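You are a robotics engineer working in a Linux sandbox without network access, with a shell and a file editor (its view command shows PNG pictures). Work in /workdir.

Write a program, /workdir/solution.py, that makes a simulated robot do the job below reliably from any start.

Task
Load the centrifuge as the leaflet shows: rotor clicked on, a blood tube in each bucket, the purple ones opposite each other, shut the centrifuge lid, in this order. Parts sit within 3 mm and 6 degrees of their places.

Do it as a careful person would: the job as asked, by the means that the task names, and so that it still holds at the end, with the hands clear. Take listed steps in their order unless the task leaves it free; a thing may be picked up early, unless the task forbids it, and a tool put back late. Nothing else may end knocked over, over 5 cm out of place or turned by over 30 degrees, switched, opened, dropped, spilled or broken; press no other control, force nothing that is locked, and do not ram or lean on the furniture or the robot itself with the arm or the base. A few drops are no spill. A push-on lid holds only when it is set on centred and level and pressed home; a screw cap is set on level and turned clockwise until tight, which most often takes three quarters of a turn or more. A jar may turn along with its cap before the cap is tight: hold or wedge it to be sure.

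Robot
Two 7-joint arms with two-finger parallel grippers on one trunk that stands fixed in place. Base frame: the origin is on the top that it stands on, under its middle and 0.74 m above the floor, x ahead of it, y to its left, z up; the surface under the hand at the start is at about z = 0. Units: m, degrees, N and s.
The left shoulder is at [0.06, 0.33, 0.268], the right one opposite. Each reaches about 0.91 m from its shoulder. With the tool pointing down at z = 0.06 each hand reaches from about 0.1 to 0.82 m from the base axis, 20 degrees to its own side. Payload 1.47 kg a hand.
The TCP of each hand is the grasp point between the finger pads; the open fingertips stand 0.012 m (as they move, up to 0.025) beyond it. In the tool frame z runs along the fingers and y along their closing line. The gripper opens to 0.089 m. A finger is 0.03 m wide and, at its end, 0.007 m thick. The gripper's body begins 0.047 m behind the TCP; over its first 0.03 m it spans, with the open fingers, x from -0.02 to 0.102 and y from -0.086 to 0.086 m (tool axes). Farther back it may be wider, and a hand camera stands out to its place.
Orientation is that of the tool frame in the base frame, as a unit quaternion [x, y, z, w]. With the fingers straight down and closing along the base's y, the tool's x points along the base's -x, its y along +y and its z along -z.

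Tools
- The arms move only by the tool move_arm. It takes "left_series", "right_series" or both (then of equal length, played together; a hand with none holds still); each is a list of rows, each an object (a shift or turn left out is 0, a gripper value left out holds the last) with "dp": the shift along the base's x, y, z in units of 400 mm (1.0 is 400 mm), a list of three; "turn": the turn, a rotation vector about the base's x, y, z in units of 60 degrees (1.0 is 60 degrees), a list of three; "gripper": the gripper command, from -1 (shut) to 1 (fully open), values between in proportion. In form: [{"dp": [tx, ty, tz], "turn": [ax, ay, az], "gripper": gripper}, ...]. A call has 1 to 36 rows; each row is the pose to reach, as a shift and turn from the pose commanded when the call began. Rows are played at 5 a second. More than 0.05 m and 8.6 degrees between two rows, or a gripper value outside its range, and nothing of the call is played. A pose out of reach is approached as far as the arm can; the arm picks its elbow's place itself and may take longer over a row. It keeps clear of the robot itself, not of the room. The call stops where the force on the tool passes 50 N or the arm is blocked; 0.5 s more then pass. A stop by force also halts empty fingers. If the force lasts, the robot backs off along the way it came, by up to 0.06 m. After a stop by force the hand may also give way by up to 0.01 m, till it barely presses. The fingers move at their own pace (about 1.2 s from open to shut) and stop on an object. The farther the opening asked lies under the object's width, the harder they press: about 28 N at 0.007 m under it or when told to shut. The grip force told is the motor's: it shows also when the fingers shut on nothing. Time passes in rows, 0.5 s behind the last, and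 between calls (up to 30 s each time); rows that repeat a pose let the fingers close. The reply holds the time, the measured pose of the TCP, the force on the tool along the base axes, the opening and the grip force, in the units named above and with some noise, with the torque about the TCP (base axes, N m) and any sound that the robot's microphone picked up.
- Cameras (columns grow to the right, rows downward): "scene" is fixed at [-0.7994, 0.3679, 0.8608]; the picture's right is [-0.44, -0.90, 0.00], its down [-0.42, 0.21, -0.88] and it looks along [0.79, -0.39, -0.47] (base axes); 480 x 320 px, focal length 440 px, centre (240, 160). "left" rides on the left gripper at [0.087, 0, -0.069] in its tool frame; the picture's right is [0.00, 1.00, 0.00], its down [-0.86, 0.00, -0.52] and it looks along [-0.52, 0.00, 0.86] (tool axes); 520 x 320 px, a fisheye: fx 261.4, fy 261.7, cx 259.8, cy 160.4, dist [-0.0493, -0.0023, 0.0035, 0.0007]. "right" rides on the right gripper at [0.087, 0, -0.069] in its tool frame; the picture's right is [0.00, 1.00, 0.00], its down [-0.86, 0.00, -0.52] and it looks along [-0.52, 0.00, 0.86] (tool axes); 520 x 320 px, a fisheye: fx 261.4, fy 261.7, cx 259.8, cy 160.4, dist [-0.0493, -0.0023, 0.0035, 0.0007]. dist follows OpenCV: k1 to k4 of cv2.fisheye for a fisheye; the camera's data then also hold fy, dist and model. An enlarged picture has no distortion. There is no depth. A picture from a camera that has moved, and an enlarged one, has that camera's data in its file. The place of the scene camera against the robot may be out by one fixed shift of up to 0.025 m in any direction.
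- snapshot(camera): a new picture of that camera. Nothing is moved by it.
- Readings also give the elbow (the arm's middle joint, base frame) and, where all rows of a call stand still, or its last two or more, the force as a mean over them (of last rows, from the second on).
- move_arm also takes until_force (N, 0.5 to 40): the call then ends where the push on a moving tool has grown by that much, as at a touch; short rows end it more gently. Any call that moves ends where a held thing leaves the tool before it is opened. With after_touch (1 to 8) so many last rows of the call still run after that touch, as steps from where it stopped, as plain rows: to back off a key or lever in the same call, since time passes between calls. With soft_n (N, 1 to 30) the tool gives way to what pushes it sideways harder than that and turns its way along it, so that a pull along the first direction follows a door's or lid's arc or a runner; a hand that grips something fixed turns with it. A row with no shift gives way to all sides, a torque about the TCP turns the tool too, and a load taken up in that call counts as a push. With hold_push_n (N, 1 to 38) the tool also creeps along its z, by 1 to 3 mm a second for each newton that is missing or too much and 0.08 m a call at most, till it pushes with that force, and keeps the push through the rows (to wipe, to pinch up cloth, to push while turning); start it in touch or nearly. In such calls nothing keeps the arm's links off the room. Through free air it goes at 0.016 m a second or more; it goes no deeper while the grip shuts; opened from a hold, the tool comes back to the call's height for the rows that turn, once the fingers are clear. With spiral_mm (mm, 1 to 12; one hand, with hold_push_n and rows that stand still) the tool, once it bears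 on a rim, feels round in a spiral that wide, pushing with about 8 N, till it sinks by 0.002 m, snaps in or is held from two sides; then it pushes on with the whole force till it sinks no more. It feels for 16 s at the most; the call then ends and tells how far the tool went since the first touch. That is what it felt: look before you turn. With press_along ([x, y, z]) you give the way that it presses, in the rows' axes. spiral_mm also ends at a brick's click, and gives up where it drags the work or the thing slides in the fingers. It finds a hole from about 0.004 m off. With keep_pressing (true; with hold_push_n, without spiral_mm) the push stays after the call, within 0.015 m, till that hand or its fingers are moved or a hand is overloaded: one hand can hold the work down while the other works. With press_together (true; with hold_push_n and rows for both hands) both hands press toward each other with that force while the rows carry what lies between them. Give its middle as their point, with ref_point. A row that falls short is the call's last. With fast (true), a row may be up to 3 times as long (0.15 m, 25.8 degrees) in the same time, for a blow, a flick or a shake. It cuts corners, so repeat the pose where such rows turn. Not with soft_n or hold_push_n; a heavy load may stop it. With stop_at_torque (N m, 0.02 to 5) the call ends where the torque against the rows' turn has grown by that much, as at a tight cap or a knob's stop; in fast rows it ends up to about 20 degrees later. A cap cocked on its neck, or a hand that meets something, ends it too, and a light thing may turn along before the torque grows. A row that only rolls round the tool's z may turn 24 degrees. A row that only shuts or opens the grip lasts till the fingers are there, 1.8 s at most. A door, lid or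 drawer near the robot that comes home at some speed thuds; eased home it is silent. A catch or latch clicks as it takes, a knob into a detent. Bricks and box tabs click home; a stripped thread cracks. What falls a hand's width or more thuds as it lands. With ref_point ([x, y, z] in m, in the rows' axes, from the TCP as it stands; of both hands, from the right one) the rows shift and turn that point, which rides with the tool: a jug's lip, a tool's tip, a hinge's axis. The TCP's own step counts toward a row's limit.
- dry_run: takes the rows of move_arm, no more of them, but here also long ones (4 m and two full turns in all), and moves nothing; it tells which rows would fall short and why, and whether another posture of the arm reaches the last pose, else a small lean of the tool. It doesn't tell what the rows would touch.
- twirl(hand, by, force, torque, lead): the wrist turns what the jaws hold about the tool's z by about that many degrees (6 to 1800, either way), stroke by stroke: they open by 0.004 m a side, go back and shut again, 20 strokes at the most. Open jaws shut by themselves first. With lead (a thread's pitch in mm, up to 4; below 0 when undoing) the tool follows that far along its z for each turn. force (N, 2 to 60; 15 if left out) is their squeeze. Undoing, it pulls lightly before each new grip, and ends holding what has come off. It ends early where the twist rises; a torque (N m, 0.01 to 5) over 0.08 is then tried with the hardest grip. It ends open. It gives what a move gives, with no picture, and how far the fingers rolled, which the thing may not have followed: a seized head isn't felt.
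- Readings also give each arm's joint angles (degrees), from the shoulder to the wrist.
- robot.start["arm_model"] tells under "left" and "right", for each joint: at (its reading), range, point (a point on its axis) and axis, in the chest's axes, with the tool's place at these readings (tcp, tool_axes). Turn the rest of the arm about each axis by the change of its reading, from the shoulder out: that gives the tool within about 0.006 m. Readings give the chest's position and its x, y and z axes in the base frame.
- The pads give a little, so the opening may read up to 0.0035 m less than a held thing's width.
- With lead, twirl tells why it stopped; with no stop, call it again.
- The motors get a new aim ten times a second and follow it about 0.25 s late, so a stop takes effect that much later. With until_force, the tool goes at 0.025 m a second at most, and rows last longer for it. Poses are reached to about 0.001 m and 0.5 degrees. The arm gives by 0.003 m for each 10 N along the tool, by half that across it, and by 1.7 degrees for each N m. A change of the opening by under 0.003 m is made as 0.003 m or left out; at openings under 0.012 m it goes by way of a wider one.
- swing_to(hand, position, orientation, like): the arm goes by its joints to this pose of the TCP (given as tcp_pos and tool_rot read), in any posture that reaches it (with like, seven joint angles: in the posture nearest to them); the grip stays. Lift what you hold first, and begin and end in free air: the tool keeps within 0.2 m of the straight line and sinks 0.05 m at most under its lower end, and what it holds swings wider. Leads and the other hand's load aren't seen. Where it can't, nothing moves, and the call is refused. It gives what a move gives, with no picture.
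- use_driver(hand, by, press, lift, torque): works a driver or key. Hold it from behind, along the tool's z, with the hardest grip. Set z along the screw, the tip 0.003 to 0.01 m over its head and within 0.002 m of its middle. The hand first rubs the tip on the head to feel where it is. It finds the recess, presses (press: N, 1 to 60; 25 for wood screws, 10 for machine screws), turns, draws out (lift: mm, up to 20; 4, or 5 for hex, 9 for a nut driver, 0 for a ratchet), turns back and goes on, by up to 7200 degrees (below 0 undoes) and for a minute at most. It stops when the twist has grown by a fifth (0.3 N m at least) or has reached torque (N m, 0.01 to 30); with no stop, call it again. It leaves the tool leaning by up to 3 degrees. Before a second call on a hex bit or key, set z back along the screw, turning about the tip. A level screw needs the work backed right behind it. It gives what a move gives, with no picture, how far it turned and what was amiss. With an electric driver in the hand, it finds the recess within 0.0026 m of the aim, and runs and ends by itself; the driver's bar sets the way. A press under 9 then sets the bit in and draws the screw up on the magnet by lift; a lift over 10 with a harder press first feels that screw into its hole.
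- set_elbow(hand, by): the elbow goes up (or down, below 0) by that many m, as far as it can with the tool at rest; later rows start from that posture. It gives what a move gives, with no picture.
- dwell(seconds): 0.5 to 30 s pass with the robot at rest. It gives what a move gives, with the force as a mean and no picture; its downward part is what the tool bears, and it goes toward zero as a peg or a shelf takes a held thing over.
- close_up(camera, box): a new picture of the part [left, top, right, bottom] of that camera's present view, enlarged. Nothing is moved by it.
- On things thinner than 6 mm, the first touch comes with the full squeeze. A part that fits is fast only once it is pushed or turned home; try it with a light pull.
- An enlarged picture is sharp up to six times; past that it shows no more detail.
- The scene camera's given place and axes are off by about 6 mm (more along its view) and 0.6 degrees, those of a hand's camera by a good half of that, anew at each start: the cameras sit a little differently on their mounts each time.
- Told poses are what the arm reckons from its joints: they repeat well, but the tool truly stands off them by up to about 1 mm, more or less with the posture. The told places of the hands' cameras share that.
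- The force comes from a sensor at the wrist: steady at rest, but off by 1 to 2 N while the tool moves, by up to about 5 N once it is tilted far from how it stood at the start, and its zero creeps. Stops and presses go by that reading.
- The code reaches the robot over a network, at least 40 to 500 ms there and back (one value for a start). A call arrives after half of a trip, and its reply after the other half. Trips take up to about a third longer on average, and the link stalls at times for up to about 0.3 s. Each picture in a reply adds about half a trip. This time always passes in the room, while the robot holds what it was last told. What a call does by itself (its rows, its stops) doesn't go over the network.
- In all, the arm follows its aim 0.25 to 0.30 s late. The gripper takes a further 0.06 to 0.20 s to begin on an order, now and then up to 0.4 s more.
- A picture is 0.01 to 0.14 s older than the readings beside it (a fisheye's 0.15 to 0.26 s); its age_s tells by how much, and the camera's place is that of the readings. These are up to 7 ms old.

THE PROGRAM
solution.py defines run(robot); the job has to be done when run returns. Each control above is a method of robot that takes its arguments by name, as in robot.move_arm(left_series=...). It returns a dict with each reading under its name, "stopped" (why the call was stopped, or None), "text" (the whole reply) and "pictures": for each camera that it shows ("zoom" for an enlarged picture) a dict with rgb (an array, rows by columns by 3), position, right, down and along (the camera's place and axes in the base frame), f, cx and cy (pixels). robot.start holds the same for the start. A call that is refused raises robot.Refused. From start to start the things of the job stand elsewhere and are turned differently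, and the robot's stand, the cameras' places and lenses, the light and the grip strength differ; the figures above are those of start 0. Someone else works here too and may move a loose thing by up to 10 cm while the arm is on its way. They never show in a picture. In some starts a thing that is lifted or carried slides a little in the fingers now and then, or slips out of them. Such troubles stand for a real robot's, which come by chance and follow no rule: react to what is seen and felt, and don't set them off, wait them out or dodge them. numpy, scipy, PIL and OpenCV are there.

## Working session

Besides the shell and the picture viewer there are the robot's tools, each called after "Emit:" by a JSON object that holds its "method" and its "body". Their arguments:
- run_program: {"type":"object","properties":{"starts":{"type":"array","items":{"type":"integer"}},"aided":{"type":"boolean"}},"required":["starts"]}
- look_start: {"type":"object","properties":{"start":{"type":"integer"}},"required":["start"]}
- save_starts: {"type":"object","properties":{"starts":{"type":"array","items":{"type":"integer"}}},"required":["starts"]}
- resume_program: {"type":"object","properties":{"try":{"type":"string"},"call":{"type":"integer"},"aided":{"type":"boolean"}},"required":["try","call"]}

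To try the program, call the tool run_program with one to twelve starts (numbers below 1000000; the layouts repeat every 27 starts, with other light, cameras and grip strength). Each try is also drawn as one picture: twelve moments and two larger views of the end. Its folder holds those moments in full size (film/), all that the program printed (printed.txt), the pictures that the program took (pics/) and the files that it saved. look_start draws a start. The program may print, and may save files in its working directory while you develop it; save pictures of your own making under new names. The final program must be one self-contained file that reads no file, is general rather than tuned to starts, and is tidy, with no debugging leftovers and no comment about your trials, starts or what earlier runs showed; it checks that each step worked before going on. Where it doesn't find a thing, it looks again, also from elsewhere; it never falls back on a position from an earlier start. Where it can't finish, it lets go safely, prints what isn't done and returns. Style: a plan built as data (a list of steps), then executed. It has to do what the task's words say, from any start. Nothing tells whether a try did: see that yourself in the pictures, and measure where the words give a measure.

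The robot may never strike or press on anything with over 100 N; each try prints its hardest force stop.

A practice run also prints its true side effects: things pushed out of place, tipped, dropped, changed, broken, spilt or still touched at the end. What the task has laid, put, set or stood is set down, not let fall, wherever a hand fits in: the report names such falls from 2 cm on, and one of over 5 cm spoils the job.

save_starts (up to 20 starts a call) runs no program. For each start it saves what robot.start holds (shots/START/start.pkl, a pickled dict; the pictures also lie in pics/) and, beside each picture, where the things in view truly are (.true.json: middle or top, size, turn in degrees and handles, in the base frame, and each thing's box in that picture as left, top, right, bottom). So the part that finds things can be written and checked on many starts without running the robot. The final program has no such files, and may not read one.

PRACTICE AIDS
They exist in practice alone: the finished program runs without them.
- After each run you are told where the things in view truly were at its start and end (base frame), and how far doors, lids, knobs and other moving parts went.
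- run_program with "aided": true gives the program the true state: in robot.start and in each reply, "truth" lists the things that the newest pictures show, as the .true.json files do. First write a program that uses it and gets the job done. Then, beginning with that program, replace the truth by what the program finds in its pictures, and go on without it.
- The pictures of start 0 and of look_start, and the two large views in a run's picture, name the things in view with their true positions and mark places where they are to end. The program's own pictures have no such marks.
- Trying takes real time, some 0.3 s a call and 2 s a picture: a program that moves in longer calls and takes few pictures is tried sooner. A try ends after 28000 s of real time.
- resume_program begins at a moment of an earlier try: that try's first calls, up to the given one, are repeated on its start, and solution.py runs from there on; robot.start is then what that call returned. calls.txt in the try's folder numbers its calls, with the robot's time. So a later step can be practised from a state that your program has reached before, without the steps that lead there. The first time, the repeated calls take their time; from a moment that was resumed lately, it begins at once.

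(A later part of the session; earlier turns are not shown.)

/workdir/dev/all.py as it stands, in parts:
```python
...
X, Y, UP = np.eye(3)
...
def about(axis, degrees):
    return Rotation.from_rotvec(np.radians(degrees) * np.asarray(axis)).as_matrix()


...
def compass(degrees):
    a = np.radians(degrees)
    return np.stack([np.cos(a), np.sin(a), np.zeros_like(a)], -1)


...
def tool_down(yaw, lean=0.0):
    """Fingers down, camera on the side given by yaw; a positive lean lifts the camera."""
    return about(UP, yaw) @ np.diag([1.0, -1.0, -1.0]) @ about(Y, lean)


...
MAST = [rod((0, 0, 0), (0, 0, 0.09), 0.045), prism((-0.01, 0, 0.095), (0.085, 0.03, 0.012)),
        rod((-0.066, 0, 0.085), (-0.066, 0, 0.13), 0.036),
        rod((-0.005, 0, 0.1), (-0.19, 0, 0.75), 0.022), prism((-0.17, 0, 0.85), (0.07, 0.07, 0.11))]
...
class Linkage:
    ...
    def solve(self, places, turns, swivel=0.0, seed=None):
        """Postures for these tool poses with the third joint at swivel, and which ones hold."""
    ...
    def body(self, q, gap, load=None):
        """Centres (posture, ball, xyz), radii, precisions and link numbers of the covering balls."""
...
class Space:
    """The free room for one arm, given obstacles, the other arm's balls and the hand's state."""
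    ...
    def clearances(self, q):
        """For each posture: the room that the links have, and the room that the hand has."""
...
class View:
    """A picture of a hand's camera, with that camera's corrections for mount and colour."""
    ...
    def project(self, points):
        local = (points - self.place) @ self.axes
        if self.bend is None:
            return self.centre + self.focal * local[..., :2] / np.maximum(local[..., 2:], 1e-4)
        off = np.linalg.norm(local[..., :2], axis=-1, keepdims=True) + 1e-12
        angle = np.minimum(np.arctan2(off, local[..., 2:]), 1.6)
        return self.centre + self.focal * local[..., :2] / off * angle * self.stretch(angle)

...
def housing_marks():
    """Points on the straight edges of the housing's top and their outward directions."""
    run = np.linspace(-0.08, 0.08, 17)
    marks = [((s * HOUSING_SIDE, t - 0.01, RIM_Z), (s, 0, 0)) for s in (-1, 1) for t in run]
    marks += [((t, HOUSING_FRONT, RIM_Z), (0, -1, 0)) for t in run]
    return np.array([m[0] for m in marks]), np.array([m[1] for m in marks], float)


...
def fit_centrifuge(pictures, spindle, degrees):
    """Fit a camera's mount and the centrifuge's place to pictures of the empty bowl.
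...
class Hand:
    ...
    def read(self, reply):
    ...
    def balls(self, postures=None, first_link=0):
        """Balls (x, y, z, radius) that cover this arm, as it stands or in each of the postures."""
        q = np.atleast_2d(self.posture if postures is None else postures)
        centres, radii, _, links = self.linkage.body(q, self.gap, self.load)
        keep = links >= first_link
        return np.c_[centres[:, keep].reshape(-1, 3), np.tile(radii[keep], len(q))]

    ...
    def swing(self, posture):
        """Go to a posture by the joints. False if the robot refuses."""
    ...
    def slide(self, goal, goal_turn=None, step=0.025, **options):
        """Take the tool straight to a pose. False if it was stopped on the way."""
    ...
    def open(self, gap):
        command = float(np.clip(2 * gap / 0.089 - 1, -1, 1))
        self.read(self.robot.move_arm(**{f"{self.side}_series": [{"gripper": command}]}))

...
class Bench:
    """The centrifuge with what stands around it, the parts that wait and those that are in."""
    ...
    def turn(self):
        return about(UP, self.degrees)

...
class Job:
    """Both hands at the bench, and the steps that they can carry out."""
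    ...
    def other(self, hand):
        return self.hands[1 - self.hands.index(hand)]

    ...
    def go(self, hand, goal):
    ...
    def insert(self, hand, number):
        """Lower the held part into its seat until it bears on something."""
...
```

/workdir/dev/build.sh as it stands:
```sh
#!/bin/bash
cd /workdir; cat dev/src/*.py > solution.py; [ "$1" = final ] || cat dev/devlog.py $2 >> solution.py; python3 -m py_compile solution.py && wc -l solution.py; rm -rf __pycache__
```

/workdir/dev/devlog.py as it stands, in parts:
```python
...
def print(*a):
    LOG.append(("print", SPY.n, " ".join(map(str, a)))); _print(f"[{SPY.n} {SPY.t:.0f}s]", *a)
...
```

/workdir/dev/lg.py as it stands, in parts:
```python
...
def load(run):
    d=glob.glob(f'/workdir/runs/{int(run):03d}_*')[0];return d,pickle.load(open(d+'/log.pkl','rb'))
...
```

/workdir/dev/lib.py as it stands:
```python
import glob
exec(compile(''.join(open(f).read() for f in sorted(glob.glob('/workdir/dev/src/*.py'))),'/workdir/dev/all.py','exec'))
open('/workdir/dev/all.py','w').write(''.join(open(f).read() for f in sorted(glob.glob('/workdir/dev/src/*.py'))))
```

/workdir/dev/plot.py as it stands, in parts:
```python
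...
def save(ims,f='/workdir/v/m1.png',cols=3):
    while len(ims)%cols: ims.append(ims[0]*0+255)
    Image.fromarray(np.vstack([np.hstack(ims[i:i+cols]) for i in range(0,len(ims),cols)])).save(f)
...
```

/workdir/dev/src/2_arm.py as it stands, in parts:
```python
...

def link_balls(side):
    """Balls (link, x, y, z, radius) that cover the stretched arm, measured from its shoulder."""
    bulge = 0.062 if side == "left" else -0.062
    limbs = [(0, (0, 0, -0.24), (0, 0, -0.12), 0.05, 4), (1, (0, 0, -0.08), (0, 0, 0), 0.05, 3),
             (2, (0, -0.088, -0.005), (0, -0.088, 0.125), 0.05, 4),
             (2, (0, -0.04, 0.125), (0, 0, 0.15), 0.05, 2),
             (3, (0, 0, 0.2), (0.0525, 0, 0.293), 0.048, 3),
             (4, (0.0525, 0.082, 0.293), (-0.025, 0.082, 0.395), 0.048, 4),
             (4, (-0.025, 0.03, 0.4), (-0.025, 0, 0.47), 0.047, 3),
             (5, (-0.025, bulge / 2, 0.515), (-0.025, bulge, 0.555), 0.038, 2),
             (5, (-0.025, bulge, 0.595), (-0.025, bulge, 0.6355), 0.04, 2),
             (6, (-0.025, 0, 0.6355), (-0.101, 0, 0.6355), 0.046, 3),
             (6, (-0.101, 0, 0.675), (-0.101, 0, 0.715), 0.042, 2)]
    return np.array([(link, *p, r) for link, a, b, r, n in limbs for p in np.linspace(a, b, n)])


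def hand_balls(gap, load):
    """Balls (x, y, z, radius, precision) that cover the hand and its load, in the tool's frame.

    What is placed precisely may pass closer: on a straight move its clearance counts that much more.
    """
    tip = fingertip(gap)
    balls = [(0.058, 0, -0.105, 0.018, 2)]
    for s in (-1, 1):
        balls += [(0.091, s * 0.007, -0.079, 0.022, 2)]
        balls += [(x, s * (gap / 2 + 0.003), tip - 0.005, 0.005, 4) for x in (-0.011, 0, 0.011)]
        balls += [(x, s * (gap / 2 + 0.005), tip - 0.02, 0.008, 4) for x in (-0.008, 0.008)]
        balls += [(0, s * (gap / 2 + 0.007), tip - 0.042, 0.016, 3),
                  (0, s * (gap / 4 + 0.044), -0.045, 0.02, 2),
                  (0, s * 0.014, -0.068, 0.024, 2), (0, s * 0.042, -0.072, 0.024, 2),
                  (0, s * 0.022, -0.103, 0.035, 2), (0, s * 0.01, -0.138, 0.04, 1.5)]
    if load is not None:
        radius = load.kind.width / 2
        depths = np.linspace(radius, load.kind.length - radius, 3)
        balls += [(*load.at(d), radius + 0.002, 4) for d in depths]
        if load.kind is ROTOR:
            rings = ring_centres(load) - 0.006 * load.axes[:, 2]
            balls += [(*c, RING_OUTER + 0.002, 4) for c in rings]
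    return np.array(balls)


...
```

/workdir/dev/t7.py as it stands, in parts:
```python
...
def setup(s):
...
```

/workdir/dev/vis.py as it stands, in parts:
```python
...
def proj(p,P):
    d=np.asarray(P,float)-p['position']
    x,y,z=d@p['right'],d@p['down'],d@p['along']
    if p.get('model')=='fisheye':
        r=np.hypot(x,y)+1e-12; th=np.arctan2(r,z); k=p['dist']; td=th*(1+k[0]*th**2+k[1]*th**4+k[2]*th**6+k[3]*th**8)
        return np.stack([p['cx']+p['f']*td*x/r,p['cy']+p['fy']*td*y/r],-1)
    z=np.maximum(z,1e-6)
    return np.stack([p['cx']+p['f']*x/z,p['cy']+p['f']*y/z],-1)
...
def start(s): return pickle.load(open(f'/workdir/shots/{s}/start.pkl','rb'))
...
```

View /workdir/runs/008_start0/film.png

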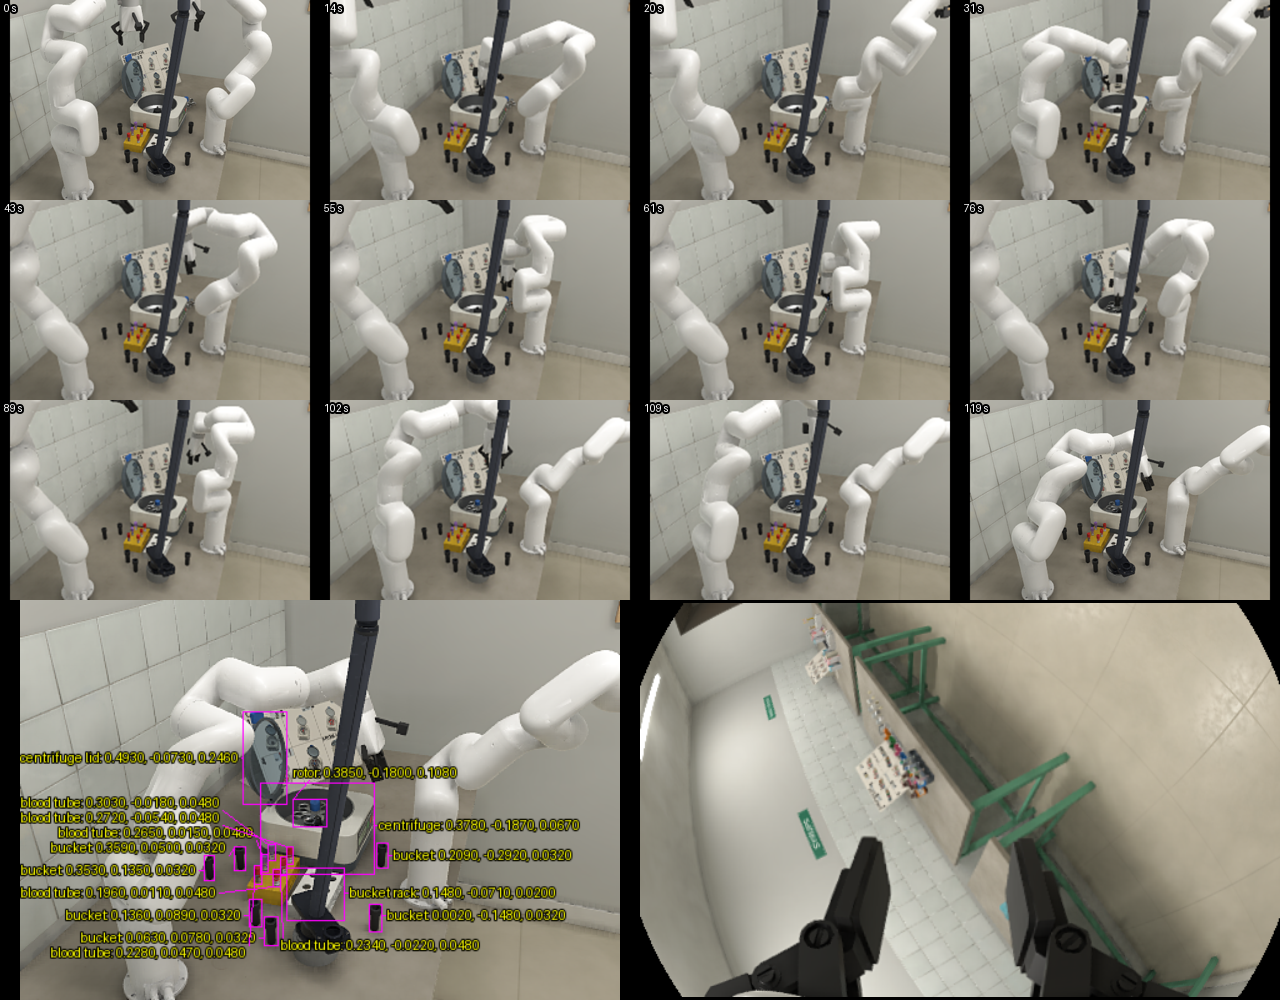

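```bash
cd /workdir && cat > dev/p1.py <<'EOF'
def _run(robot):
    job=Job(robot);job.bench=Bench(np.array([0.385,-0.18,0]),-45.);L,R=job.hands
    def ik(h,p,turn,sw=0): return h.linkage.solve(np.array([p],float),turn[None],sw)[0][0]
    def rob(h,q): return Space(h.linkage,MAST,job.other(h).balls(),h.gap).clearances(q)[0].round(3)
    def probe(h,pts,T,tag):
        try: job.go(h,ik(h,pts[0],T))
        except Trouble as e: h.barred.clear();print(tag,e);return
        for p in pts[1:]:
            q=ik(h,p,T)
            if not h.swing(q): break
        h.barred.clear();print(tag,'ok',h.place,rob(h,h.posture),'next',rob(h,q))
        h.slide(pts[-1],step=0.01);print('   slide',h.place,(h.stopped or '')[:60],rob(h,h.posture))
        h.slide(pts[0])
    for h in job.hands:h.open(0.053)
    job.go(R,np.radians([-120,10,0,60,0,110,0.]))
    col=np.array([0.06,-0.33,0]);u=compass(np.float64(55))
    for z,yaw in ((0.17,235),(0.17,280),(0.17,190),(0.255,235),(0.34,235)):
        probe(L,[col+r*u+z*UP for r in np.arange(0.27,0.145,-0.012)],tool_down(yaw),f'L other {z} {yaw}')
    for z,yaw in ((0.17,180),(0.17,225),(0.17,90)):
        probe(L,[np.array([r,0,z]) for r in np.arange(0.2,0.06,-0.012)],tool_down(yaw),f'L mast {z} {yaw}')
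    job.go(L,np.radians([0,-10,0,60,0,110,0.]))
    for yaw in (280,):
        probe(R,[col+r*u+0.17*UP for r in np.arange(0.27,0.145,-0.012)],tool_down(yaw),f'R own {yaw}')
EOF
dev/build.sh dev dev/p1.py
```

```text
1619 solution.py
```

Emit:
{"method": "run_program", "body": {"starts": [0]}}

```text
start 0: the program ran to its end; ended at 169 s after 128 calls; force stops 0; side effects: none; picture: runs/011_start0/film.png
truly, at the start (base frame, m): bucket middle [0.063, 0.078, 0.032], turned 139.0 degrees; bucket middle [0.136, 0.089, 0.032], turned -120.0 degrees; bucket middle [0.209, -0.292, 0.032], turned -17.0 degrees; bucket middle [0.002, -0.148, 0.032], turned -55.0 degrees; bucket middle [0.353, 0.135, 0.032], turned -111.0 degrees; bucket middle [0.359, 0.05, 0.032], turned -50.0 degrees; blood tube middle [0.265, 0.015, 0.048], turned -101.0 degrees; blood tube middle [0.196, 0.011, 0.048], turned -76.0 degrees; blood tube middle [0.272, -0.054, 0.048], turned -51.0 degrees; blood tube middle [0.303, -0.018, 0.048], turned -26.0 degrees; blood tube middle [0.234, -0.022, 0.048], turned -1.0 degrees; blood tube middle [0.228, 0.047, 0.048], turned 24.0 degrees; rotor middle [0.48, -0.423, 0.028], turned -73.0 degrees; centrifuge lid middle [0.493, -0.073, 0.246], turned to 100.0 degrees (shut 0.0, open 100.0)
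truly, at the end (base frame, m): bucket middle [0.063, 0.078, 0.032], turned 139.0 degrees; bucket middle [0.136, 0.089, 0.032], turned -120.0 degrees; bucket middle [0.209, -0.292, 0.032], turned -17.0 degrees; bucket middle [0.002, -0.148, 0.032], turned -55.0 degrees; bucket middle [0.353, 0.135, 0.032], turned -111.0 degrees; bucket middle [0.359, 0.05, 0.032], turned -50.0 degrees; blood tube middle [0.265, 0.015, 0.048], turned -101.0 degrees; blood tube middle [0.196, 0.011, 0.048], turned -76.0 degrees; blood tube middle [0.272, -0.054, 0.048], turned -51.0 degrees; blood tube middle [0.303, -0.018, 0.048], turned -26.0 degrees; blood tube middle [0.234, -0.022, 0.048], turned -1.0 degrees; blood tube middle [0.228, 0.047, 0.048], turned 24.0 degrees; rotor middle [0.48, -0.423, 0.028], turned -73.0 degrees; centrifuge lid middle [0.493, -0.073, 0.246], turned to 100.0 degrees (shut 0.0, open 100.0); bucket rack middle [0.148, -0.071, 0.02], turned -45.0 degrees; tube rack middle [0.25, -0.003, 0.023], turned -41.0 degrees
truly, parts that move: centrifuge lid turns from 0 (shut) to 100 (open) degrees: 100 at the start, 100 to 100 on the way, 100 at the end
[14 21s] L other 0.17 235 ok [ 0.1665 -0.1771  0.17  ] [0.074 0.025] next [0.074 0.014]
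[15 22s]    slide [ 0.1613 -0.1858  0.1701]  [0.074 0.015]
[27 37s] L other 0.17 280 ok [ 0.1462 -0.207   0.17  ] [0.07 0.03] next [0.07 0.03]
[28 38s]    slide [ 0.1463 -0.2068  0.1698]  [0.07  0.031]
[41 54s] L other 0.17 190 ok [ 0.146  -0.207   0.1701] [0.07  0.026] next [0.07  0.026]
[42 55s]    slide [ 0.1462 -0.2068  0.1701]  [0.07  0.026]
[54 69s] L other 0.255 235 ok [ 0.1459 -0.2071  0.2551] [0.074 0.018] next [0.074 0.017]
[55 70s]    slide [ 0.146  -0.207   0.2551]  [0.074 0.017]
[67 84s] L other 0.34 235 ok [ 0.1463 -0.2068  0.34  ] [0.074 0.014] next [0.074 0.014]
[68 85s]    slide [ 0.1464 -0.2067  0.3398]  [0.074 0.014]
[80 99s] L mast 0.17 180 ok [0.0921 0.0002 0.1704] [0.069 0.003] next [ 0.069 -0.008]
[81 100s]    slide [ 0.0881 -0.0002  0.1701]  [ 0.069 -0.   ]
[94 116s] L mast 0.17 225 ok [ 0.0682 -0.      0.1696] [0.071 0.03 ] next [0.071 0.03 ]
[95 116s]    slide [ 0.0681 -0.0002  0.1697]  [0.071 0.03 ]
[108 136s] L mast 0.17 90 ok [ 6.810e-02 -1.000e-04  1.697e-01] [0.071 0.005] next [0.071 0.005]
[109 137s]    slide [ 6.810e-02 -1.000e-04  1.697e-01]  [0.071 0.005]
[126 166s] R own 280 ok [ 0.1463 -0.2068  0.1698] [0.024 0.177] next [0.019 0.177]
[127 167s]    slide [ 0.1464 -0.2066  0.1699]  [0.024 0.177]
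[128 169s] real 201s cpu 1s
```

```bash
cd /workdir && for r in 009 010 011; do python3 dev/lg.py $r | grep -B1 REFUSED | cut -c1-260; done; python3 - <<'EOF'
import pickle
L=pickle.load(open('runs/008_start0/log.pkl','rb'))
for e in L:
    if e[0]=='refused': print(e[1],e[3]['position'],e[3]['orientation'],e[4]);break
for e in L:
    if e[0]=='call' and e[1]==54: print(e[4]['text'])
EOF
```

```text
59 93s r swing [112.5 -255.7 170.0] F[-0.1 1.0 0.1] g52.9 q[53 -52 1 166 1 96 -1] dq2 
60 REFUSED swing_to [55 -55 0 167 -0 98 -0] it found no way there; nothing moved
--
70 107s r swing [140.5 -215.5 170.2] F[0.0 0.4 0.0] g52.9 q[55 -82 0 176 -0 86 -90] dq0 
71 REFUSED swing_to [55 -86 0 176 0 90 -90] it found no way there; nothing moved
13 21s l swing [166.5 -177.1 170.0] F[0.0 0.1 0.3] g52.9 q[78 12 -0 111 0 56 -47] dq0 
14 REFUSED swing_to [79 14 0 109 -0 57 -46] it found no way there; nothing moved
--
79 99s l swing [92.1 0.2 170.4] F[0.1 0.0 0.4] g52.9 q[83 -23 2 150 1 54 -96] dq2 
80 REFUSED swing_to [87 -23 0 150 -0 54 -93] it found no way there; nothing moved
55 [0.20836183298429245, -0.29379892782569883, 0.25500006399779895] [-0.5000109899878871, 0.866019058618949, 2.86856395715283e-07, 1.7327127458787784e-08] it found no way there; nothing moved
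t: 97.1
left_tcp_pos: [0.0956, -0.1796, 0.558]
left_tool_rot: [0.923, -0.346, 0.053, 0.159]
left_ft_force: [0.4, 0.3, 0.3]
left_torque: [-0.04, 0.04, -0.02]
left_finger_gap: 0.0529
left_grasp_force: 0.1
left_joint angles: [81.4, 4.8, 3.9, 61.2, 2.0, 94.8, 44.6]
left_elbow: [0.0679, 0.2539, 0.556]
right_tcp_pos: [-0.393, -0.8866, 0.48]
right_tool_rot: [0.649, 0.655, -0.309, -0.232]
right_ft_force: [-0.5, 0.1, 0.0]
right_torque: [-0.04, -0.05, 0.05]
right_finger_gap: 0.0476
right_grasp_force: 0.1
right_joint angles: [-97.0, 41.1, -51.2, 45.2, 2.4, 68.7, 139.9]
right_elbow: [-0.0068, -0.5408, 0.4671]
chest position: [-0.0001, -0.0001, 0.2681]
chest axes: [[1.0, 0.0, 0.0], [0.0, 1.0, 0.0], [0.0, 0.0, 1.0]]
```

```bash
cd /workdir && ls runs/008_start0/film; cat dev/vis.py | head -40; python3 - <<'EOF'
import sys;sys.path.insert(0,'dev')
import vis
print(vis.start(0)['arm_model']['right'])
EOF
```

```text
00_0s.png
01_14s.png
02_20s.png
03_31s.png
04_43s.png
05_55s.png
06_61s.png
07_76s.png
08_89s.png
09_102s.png
10_109s.png
11_119s.png
import numpy as np, cv2, pickle, json
from PIL import Image
def proj(p,P):
    d=np.asarray(P,float)-p['position']
    x,y,z=d@p['right'],d@p['down'],d@p['along']
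    if p.get('model')=='fisheye':
        r=np.hypot(x,y)+1e-12; th=np.arctan2(r,z); k=p['dist']; td=th*(1+k[0]*th**2+k[1]*th**4+k[2]*th**6+k[3]*th**8)
        return np.stack([p['cx']+p['f']*td*x/r,p['cy']+p['fy']*td*y/r],-1)
    z=np.maximum(z,1e-6)
    return np.stack([p['cx']+p['f']*x/z,p['cy']+p['f']*y/z],-1)
def ray(p,uv):
    uv=np.asarray(uv,float)
    x=(uv[...,0]-p['cx'])/p['f']; y=(uv[...,1]-p['cy'])/p.get('fy',p['f'])
    if p.get('model')=='fisheye':
        td=np.hypot(x,y)+1e-12; th=td.copy(); k=p['dist']
        for _ in range(8): th=td/(1+k[0]*th**2+k[1]*th**4+k[2]*th**6+k[3]*th**8)
        x,y,z=x/td*np.sin(th),y/td*np.sin(th),np.cos(th)
    else: z=np.ones_like(x)
    d=x[...,None]*p['right']+y[...,None]*p['down']+z[...,None]*p['along']
    return d/np.linalg.norm(d,axis=-1,keepdims=True)
def onz(p,uv,z):
    d=ray(p,uv); return p['position']+d*((z-p['position'][2])/d[...,2])[...,None]
def tri(obs):
    A=np.zeros((3,3));b=np.zeros(3)
    for p,uv in obs:
        d=ray(p,uv);M=np.eye(3)-np.outer(d,d);A+=M;b+=M@p['position']
    P=np.linalg.solve(A,b); return P,[np.round(proj(p,P)-uv,1).tolist() for p,uv in obs]
def plane(p,o,ex,ey,xr,yr,res,grid=None):
    xs=np.arange(xr[0],xr[1],res); ys=np.arange(yr[1],yr[0],-res)
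    X,Y=np.meshgrid(xs,ys); P=np.asarray(o)+X[...,None]*np.asarray(ex)+Y[...,None]*np.asarray(ey)
    uv=proj(p,P).astype(np.float32)-0.5
    im=cv2.remap(p['rgb'],uv[...,0],uv[...,1],cv2.INTER_CUBIC)
    if grid:
        o=im.copy()
        for g in np.arange(np.ceil(xr[0]/grid),xr[1]/grid)*grid:
            u=int(round((g-xr[0])/res)); cv2.line(o,(u,0),(u,im.shape[0]),(0,255,0),1); cv2.putText(im,f'{g*1000:.0f}',(u+2,12),0,0.4,(255,255,0))
        for g in np.arange(np.ceil(yr[0]/grid),yr[1]/grid)*grid:
            v=int(round((yr[1]-g)/res)); cv2.line(o,(0,v),(im.shape[1],v),(0,255,0),1); cv2.putText(im,f'{g*1000:.0f}',(2,v-2),0,0.4,(255,255,0))
        im=cv2.addWeighted(im,0.75,o,0.25,0)
    return im
{'at': [74.99, -40.08, -23.26, 89.55, -18.47, 126.68, -134.49], 'range': [[-175.0, 175.0], [-116.0, 118.0], [-175.0, 175.0], [-3.0, 181.0], [-175.0, 175.0], [-95.0, 178.0], [-175.0, 175.0]], 'point': [[0.06, -0.33, 0.0], [0.06, -0.33, 0.0], [0.0111, -0.5122, 0.2242], [0.0407, -0.4819, 0.2553], [0.22, -0.3346, 0.5189], [0.22, -0.3346, 0.5189], [0.2733, -0.2804, 0.4219]], 'axis': [[0.0, 0.0, 1.0], [-0.9659, 0.2591, 0.0], [-0.1668, -0.6218, 0.7652], [-0.8091, 0.5299, 0.2543], [0.5622, 0.5718, 0.5975], [-0.7131, 0.701, 0.0002], [0.0, 0.0003, -1.0]], 'slides': [False, False, False, False, False, False, False], 'tcp': [0.2733, -0.2804, 0.2721], 'tool_axes': [[-1.0, 0.0004, 0.0], [0.0004, 1.0, 0.0003], [0.0, 0.0003, -1.0]]}
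```

```bash
cd /workdir && cat > dev/t9.py <<'EOF'
from t7 import *
from lg import load
from PIL import Image
job,B=setup(0);L,R=job.hands
d,LOG=load(8);S=vis.start(0)['pictures']['scene']
ims=[]
for name,t in (('09_102s',102),('08_89s',87.5),('11_119s',119),('06_61s',61)):
    last=[e[4] for e in LOG if e[0]=='call' and 'right_tcp_pos' in e[4] and e[4]['t']<=t+0.5][-1]
    L.read(last);R.read(last)
    im=np.array(Image.open(f'{d}/film/{name}.png').convert('RGB'));k=im.shape[1]/480
    im=cv2.resize(im,None,fx=2/k,fy=2/k,interpolation=cv2.INTER_CUBIC)
    for h,col in ((R,(255,0,0)),):
        c,r,_,l=h.linkage.body(h.posture[None],h.gap)
        for p,rr,ll in zip(c[0],r,l):
            if ll>6: continue
            u=vis.proj(S,p)*2;cv2.circle(im,tuple(int(x) for x in u),int(2*440*rr/((p-S['position'])@S['along'])),(0,160,0) if ll==2 else col,1,cv2.LINE_AA)
    ims.append(im[0:560,480:960]);print(np.degrees(R.posture).round())
Image.fromarray(np.hstack(ims)).save('/workdir/v/m1.png')
EOF
cd dev && OMP_NUM_THREADS=1 python3 t9.py
```

```text
[-97.  41. -51.  45.   2.  69. 140.]
[ 22. -24.   0. 144.   4.  56. 141.]
[-125.   41.  -53.   46.    1.   54.  139.]
[-12.  10.  -0. 137.   0.  33. 137.]
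```

View /workdir/v/m1.png

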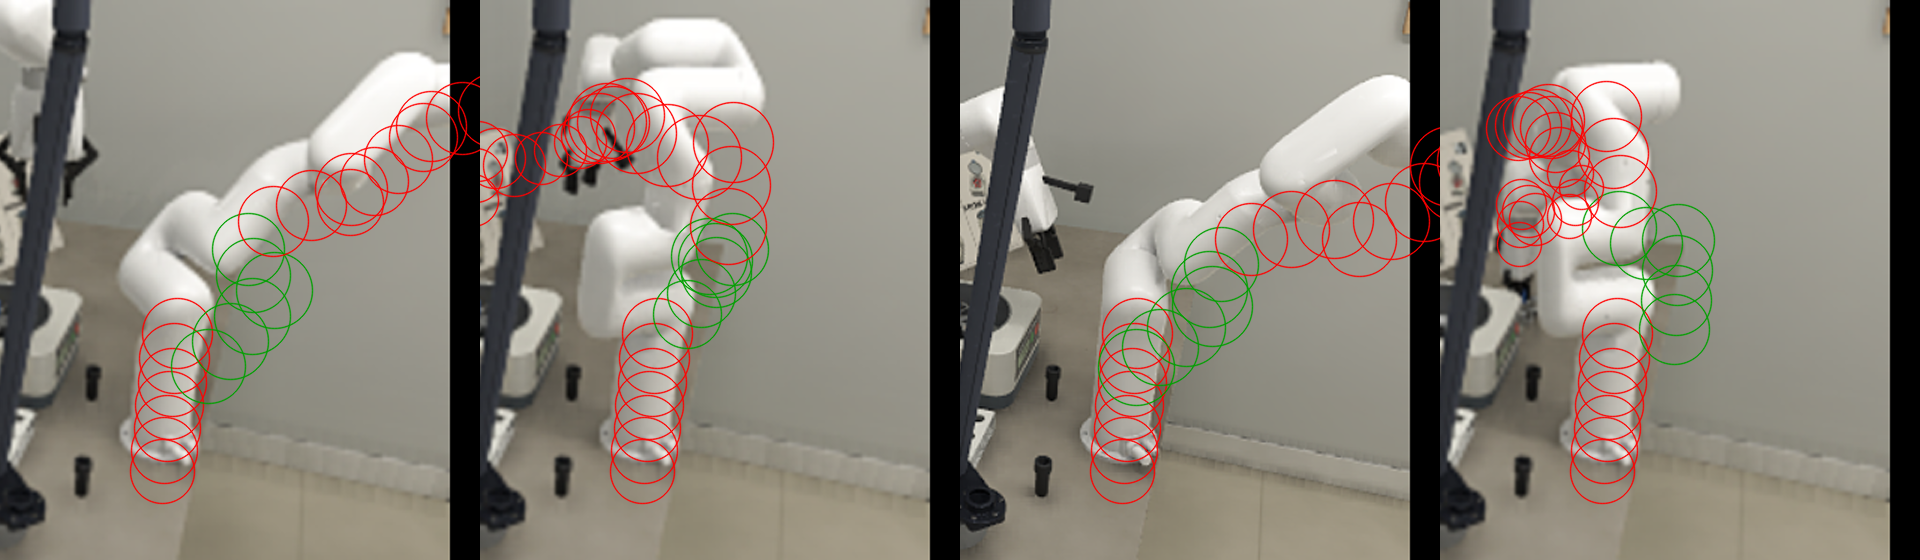

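```bash
cd /workdir && cat > dev/t9.py <<'EOF'
from t7 import *
from PIL import Image
import sys
ims=[]
for s in map(int,sys.argv[1:]):
    job,B=setup(s);S=vis.start(s)['pictures']['scene']
    im=cv2.resize(S['rgb'],None,fx=2,fy=2,interpolation=cv2.INTER_CUBIC)
    for h in job.hands:
        c,r,_,l=h.linkage.body(h.posture[None],h.gap)
        for p,rr,ll in zip(c[0],r,l):
            if ll>6: continue
            u=vis.proj(S,p)*2;cv2.circle(im,tuple(int(x) for x in u),int(2*S['f']*rr/((p-S['position'])@S['along'])),{2:(0,160,0),4:(0,0,255),5:(255,0,255)}.get(ll,(255,0,0)),1,cv2.LINE_AA)
        print(s,np.degrees(h.posture).round())
    ims.append(im)
Image.fromarray(np.hstack(ims)).save('/workdir/v/m1.png')
print(Image.open('/workdir/runs/008_start0/film/09_102s.png').size)
EOF
cd dev && OMP_NUM_THREADS=1 python3 t9.py 0 10
```

```text
0 [  49.    4.    5.   65.   -0.  112. -126.]
0 [  75.  -40.  -23.   90.  -18.  127. -134.]
10 [  81.    1.  -56.   68.    1.  111. -155.]
10 [  53.  -36.  -26.   95.  -17.  117. -156.]
(640, 400)
```

View /workdir/v/m1.png

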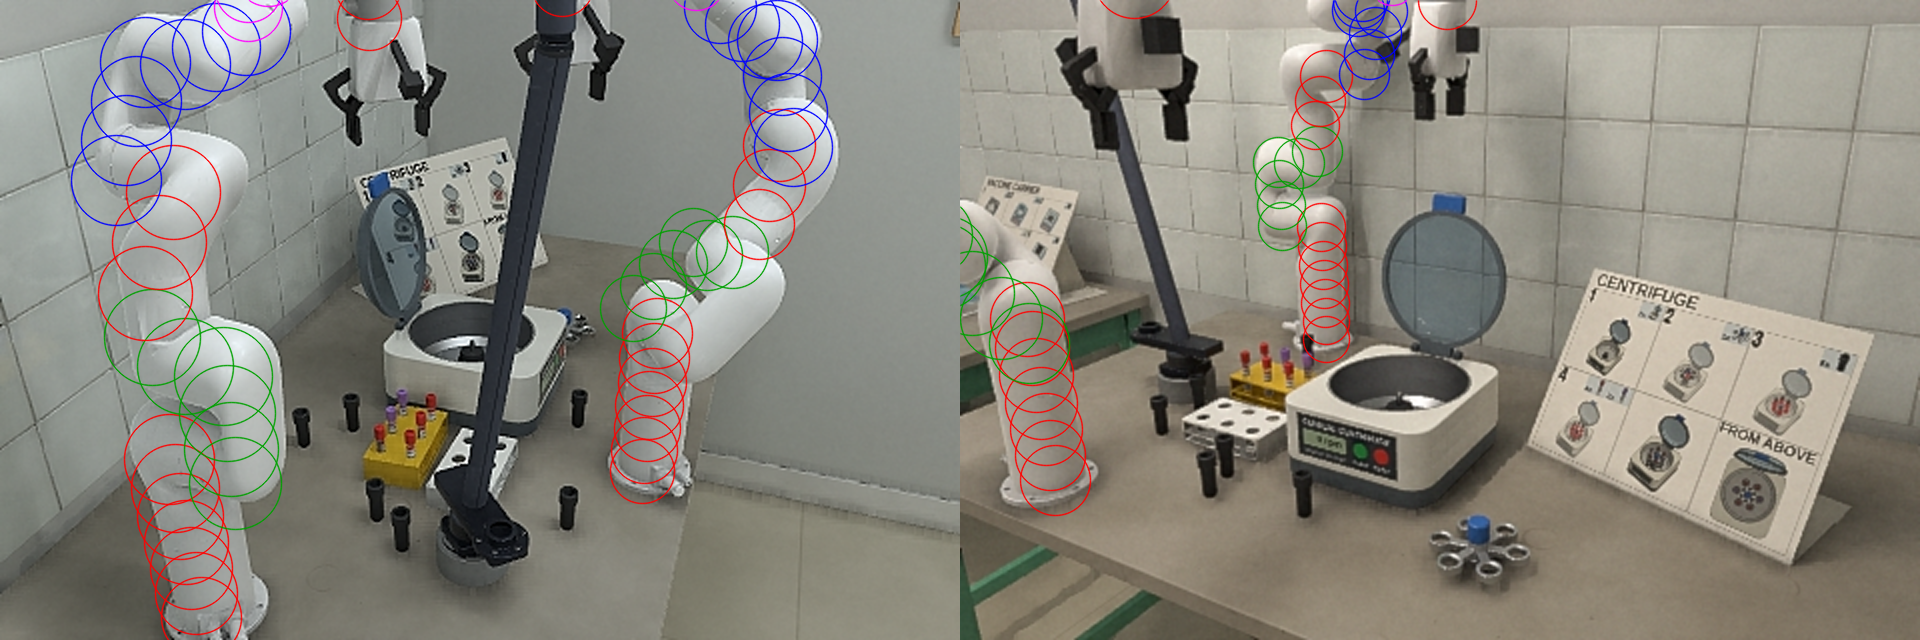

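```bash
cd /workdir && python3 - <<'EOF'
import re
p='dev/src/2_arm.py';s=open(p).read()
a=s.index('def link_balls');b=s.index('def hand_balls')
s=s[:a]+'''def link_balls(side):
    """Balls (link, x, y, z, radius) that cover the stretched arm, measured from its shoulder."""
    limbs = [(0, (0, 0, -0.24), (0, 0, -0.12), 0.05, 4), (1, (0, 0, -0.08), (0, 0, 0), 0.05, 3),
             (2, (0, -0.088, -0.005), (0, -0.088, 0.125), 0.05, 4),
             (2, (0, -0.04, 0.125), (0, 0, 0.15), 0.05, 2),
             (3, (0, 0, 0.2), (0.0525, 0, 0.293), 0.048, 3),
             (3, (0.0525, -0.035, 0.293), (0.0525, 0.04, 0.293), 0.046, 2),
             (4, (0.0525, 0.082, 0.293), (-0.025, 0.082, 0.395), 0.048, 4),
             (4, (-0.025, 0.03, 0.4), (-0.025, 0, 0.47), 0.047, 3),
             (5, (-0.025, 0.031, 0.515), (-0.025, 0.062, 0.555), 0.038, 2),
             (5, (-0.025, 0.062, 0.595), (-0.025, 0.062, 0.6355), 0.04, 2),
             (6, (-0.025, 0, 0.6355), (-0.101, 0, 0.6355), 0.046, 3),
             (6, (-0.101, 0, 0.675), (-0.101, 0, 0.715), 0.042, 2)]
    balls = np.array([(link, *p, r) for link, a, b, r, n in limbs for p in np.linspace(a, b, n)])
    return balls * [1, 1, 1 if side == "left" else -1, 1, 1]


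'''+s[b:]
open(p,'w').write(s)
EOF
cat > dev/t9.py <<'EOF'
from t7 import *
from lg import load
from PIL import Image
job,B=setup(0);L,R=job.hands
d,LOG=load(8);S=dict(vis.start(0)['pictures']['scene'],f=550.,cx=320.,cy=200.)
ims=[]
for name,t in (('09_102s',102),('11_119s',119),('06_61s',61),('02_20s',20.5),('03_31s',31.5),('07_76s',76.5)):
    last=[e[4] for e in LOG if e[0]=='call' and 'right_tcp_pos' in e[4] and e[4]['t']<=t+0.5][-1]
    L.read(last);R.read(last)
    im=np.array(Image.open(f'{d}/film/{name}.png').convert('RGB'))
    for h in job.hands:
        c,r,_,l=h.linkage.body(h.posture[None],h.gap)
        for p,rr,ll in zip(c[0],r,l):
            if ll>6: continue
            u=vis.proj(S,p);cv2.circle(im,tuple(int(x) for x in u),int(S['f']*rr/((p-S['position'])@S['along'])),{2:(0,160,0),4:(0,0,255),5:(255,0,255)}.get(ll,(255,0,0)),1,cv2.LINE_AA)
    ims.append(im)
Image.fromarray(np.vstack([np.hstack(ims[:3]),np.hstack(ims[3:])])).save('/workdir/v/m1.png')
EOF
cd dev && OMP_NUM_THREADS=1 python3 t9.py
```

```text
(no output)
```

View /workdir/v/m1.png

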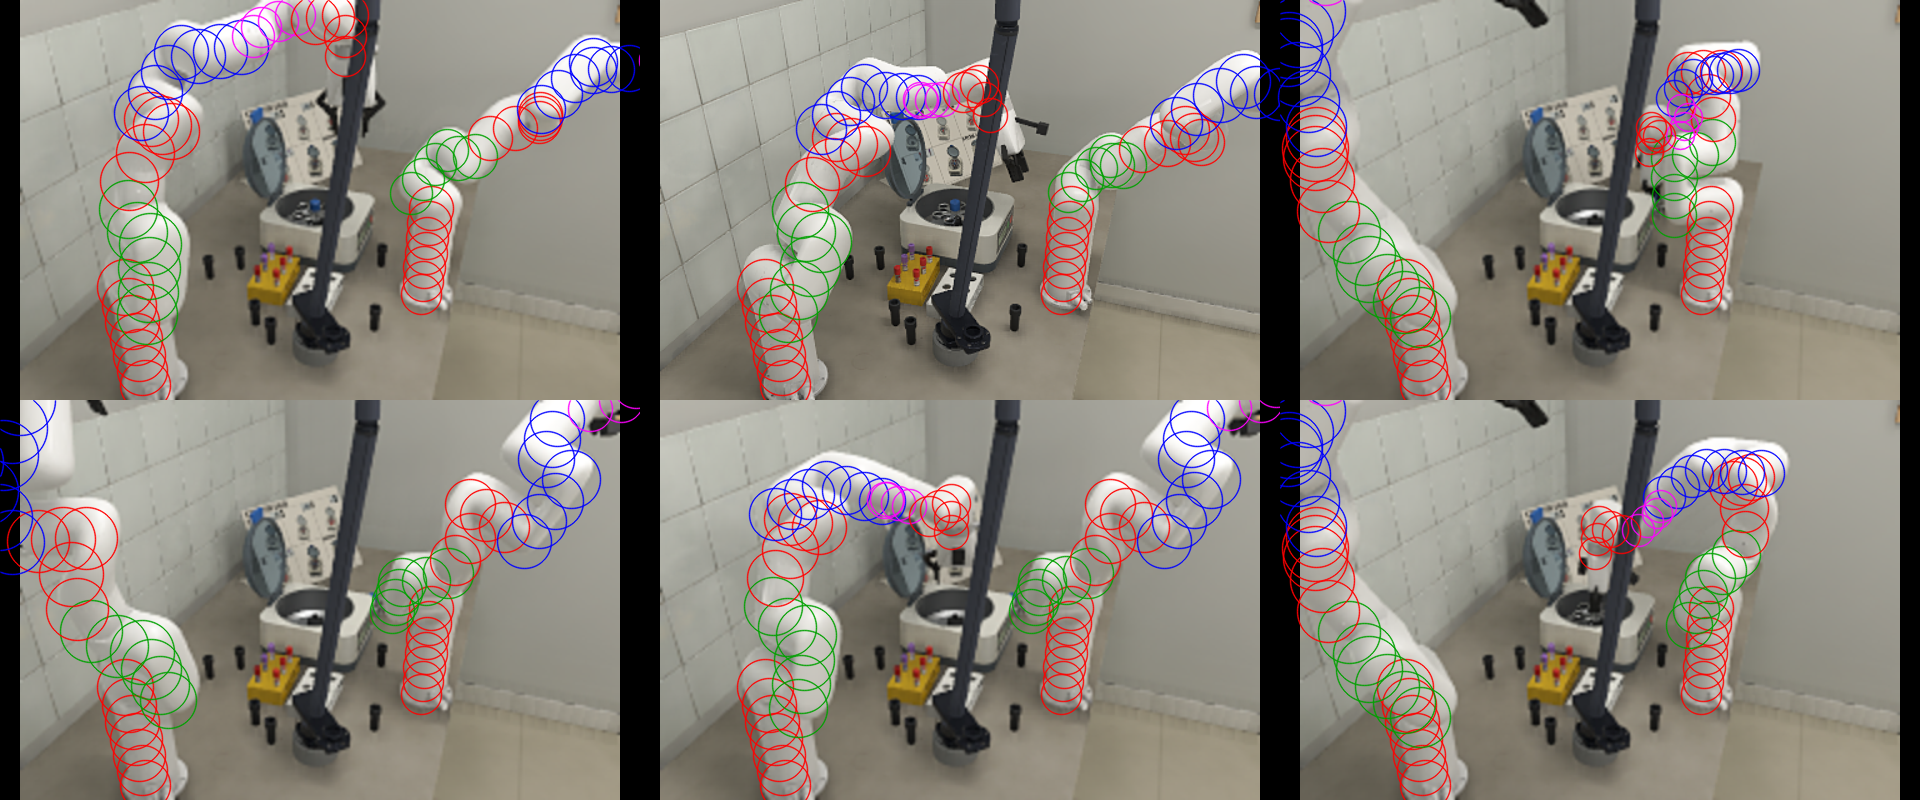

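```bash
cd /workdir && cat > dev/t9.py <<'EOF'
from t7 import *
from lg import load
from PIL import Image
job,B=setup(0);L,R=job.hands
d,LOG=load(8);S0=dict(vis.start(0)['pictures']['scene'],f=550.,cx=320.,cy=200.)
ims=[]
def crop(im,S,h,k=3,half=75):
    c,r,_,l=h.linkage.body(h.posture[None],h.gap);c=c[0]
    m=vis.proj(S,c[l==4][4]);z=(c[l==4][4]-S['position'])@S['along'];half=0.24*S['f']/z;k=240/half
    M=np.array([[k,0,240-k*m[0]],[0,k,240-k*m[1]]]);o=cv2.warpAffine(im,M,(480,480),flags=cv2.INTER_CUBIC)
    o=(255*(o/255.)**2.0).astype(np.uint8)
    for p,rr,ll in zip(c,r,l):
        if ll>6 or ll<3: continue
        u=M@np.r_[vis.proj(S,p),1];cv2.circle(o,tuple(int(x) for x in u),int(k*S['f']*rr/((p-S['position'])@S['along'])),{4:(0,0,255),5:(255,0,255)}.get(ll,(255,0,0)),1,cv2.LINE_AA)
    ims.append(o)
for name,t,hs in (('11_119s',119,(L,R)),('02_20s',20.5,(R,)),('03_31s',31.5,(L,)),('07_76s',76.5,(R,)),('06_61s',61,(R,))):
    last=[e[4] for e in LOG if e[0]=='call' and 'right_tcp_pos' in e[4] and e[4]['t']<=t+0.5][-1]
    L.read(last);R.read(last)
    im=np.array(Image.open(f'{d}/film/{name}.png').convert('RGB'))
    for h in hs: crop(im,S0,h)
for s,i in ((0,0),(0,1)):
    job,B=setup(s);S=vis.start(s)['pictures']['scene'];crop(S['rgb'],S,job.hands[i])
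Image.fromarray(np.vstack([np.hstack(ims[:4]),np.hstack(ims[4:])])).save('/workdir/v/m1.png')
EOF
cd dev && OMP_NUM_THREADS=1 python3 t9.py
```

```text
(no output)
```

View /workdir/v/m1.png

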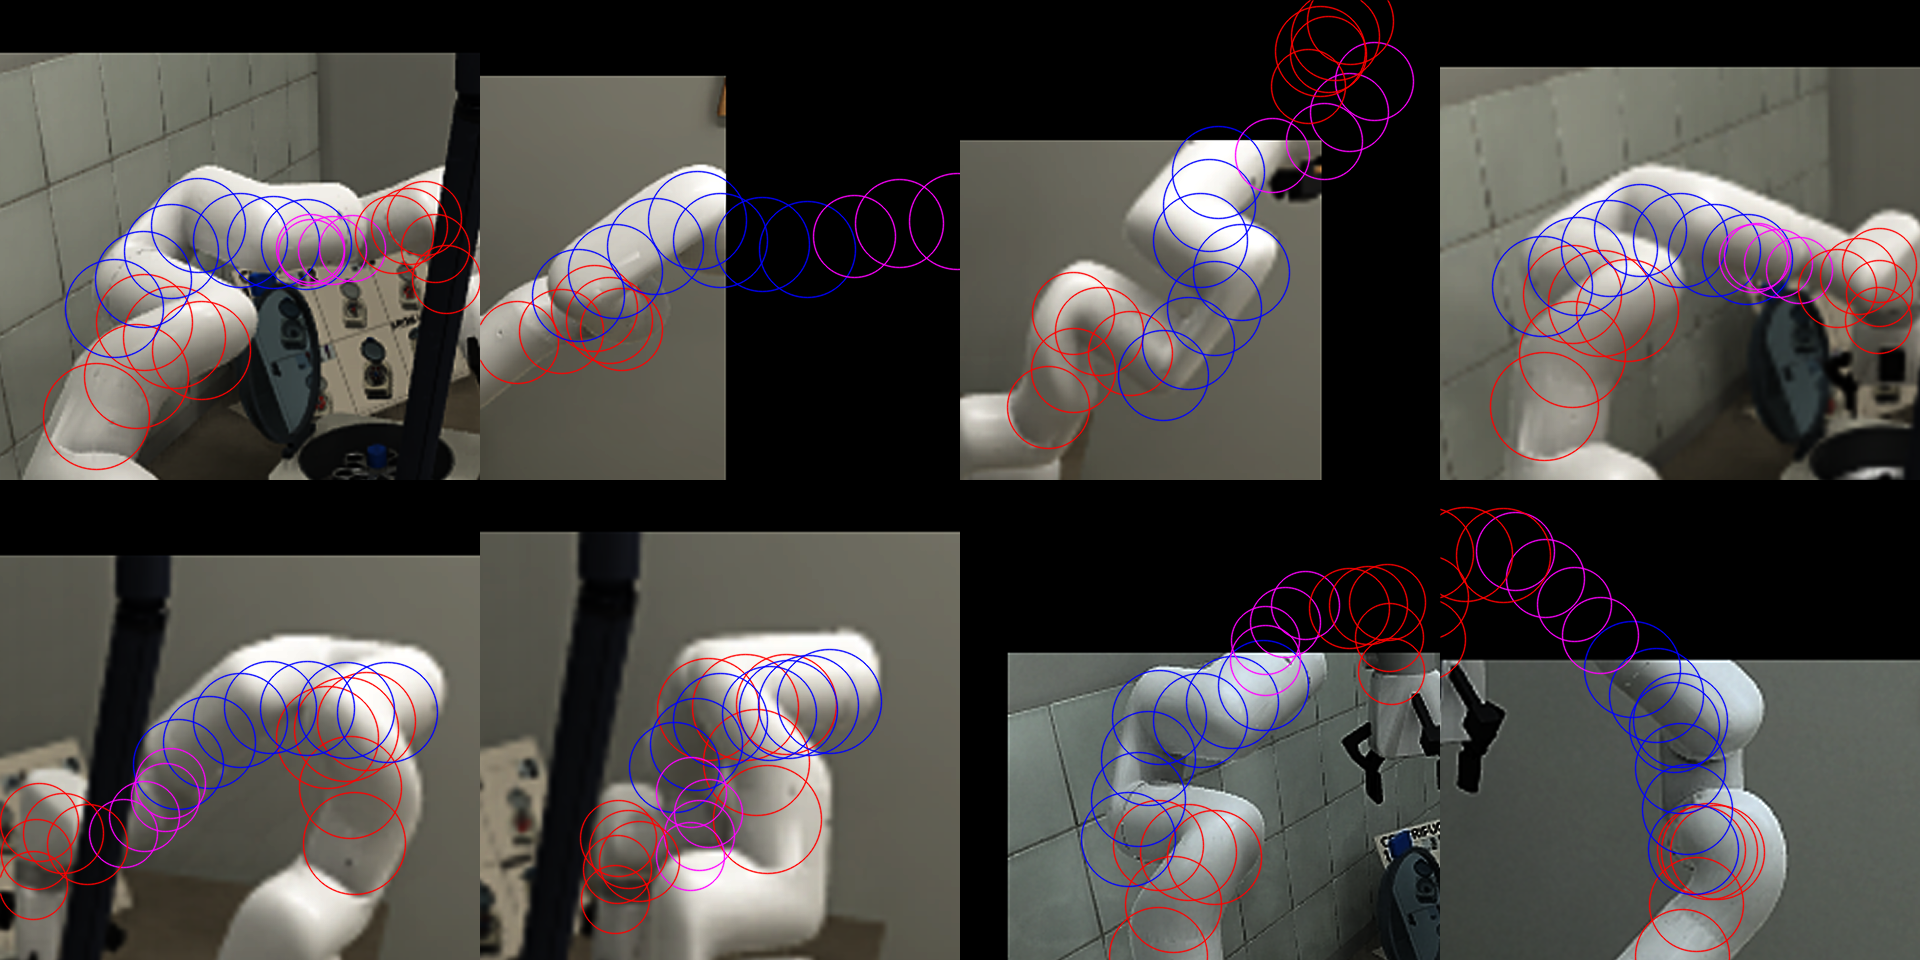

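```bash
cd /workdir && cat > dev/pics.py <<'EOF'
import json,glob,numpy as np,os
from PIL import Image
def pic(f):
    j=json.load(open(f[:-4]+'.json'))
    p={k:(np.array(v) if isinstance(v,list) else v) for k,v in j.items()}
    p['rgb']=np.array(Image.open(f).convert('RGB'));return p
def run_pics(run):
    """call number -> picture"""
    from lg import load
    d,L=load(run);files=sorted(f for f in glob.glob(d+'/pics/*.png') if not os.path.basename(f).startswith('000'))
    out={};k=0
    for e in L:
        if e[0]=='call' and e[2] in('close_up','snapshot'):
            meta=list(e[5].values())[0]
            while k<len(files):
                j=json.load(open(files[k][:-4]+'.json'));k+=1
                pos=j.get('position') or j.get('camera',{}).get('position')
                if np.allclose(pos,meta['position'],atol=2e-4) and abs(j['f']-meta['f'])<0.5:
                    out[e[1]]=dict(meta,rgb=np.array(Image.open(files[k-1]).convert('RGB')),side=e[3]['camera']);break
    return out
EOF
cat runs/008_start0/pics/003_zoom.json; cat > dev/t10.py <<'EOF'
from lib import *
from pics import *
P=run_pics(8);print(list(P))
ks=list(P)[:4];fix,sp,deg,share=fit_centrifuge([P[k] for k in ks],np.array([0.385,-0.18,0]),-44.);print(fix,sp,deg,share)
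ims=[]
for k in ks:
    v=View(P[k],fix);im=v.picture['rgb'].copy()
    for d,col in ((deg,(255,0,0)),(-45,(0,255,0))):
        for u in v.project(sp+housing_marks()[0]@about(UP,d).T): cv2.circle(im,(int(u[0]),int(u[1])),1,col,-1)
    ims.append(cv2.resize(im,(480,480)))
Image.fromarray(np.hstack(ims)).save('/workdir/v/m1.png')
EOF
cd dev; OMP_NUM_THREADS=1 python3 t10.py
```

```text
{"position": [0.2695, -0.165, 0.2733], "right": [0.3274, 0.9335, 0.146], "down": [0.6966, -0.3429, 0.6303], "along": [0.6385, -0.1045, -0.7626], "f": 290.5, "cx": 256.9, "cy": 260.7, "age_s": 0.178}[3, 5, 7, 9, 15, 17, 19, 21, 26, 28, 32, 39, 48]
[ 0.00312958  0.00125667  0.00120808  0.00431611  0.01055397 -0.01024279] [ 0.38563957 -0.18085419  0.        ] -43.154455716178234 0.7994389901823282
```

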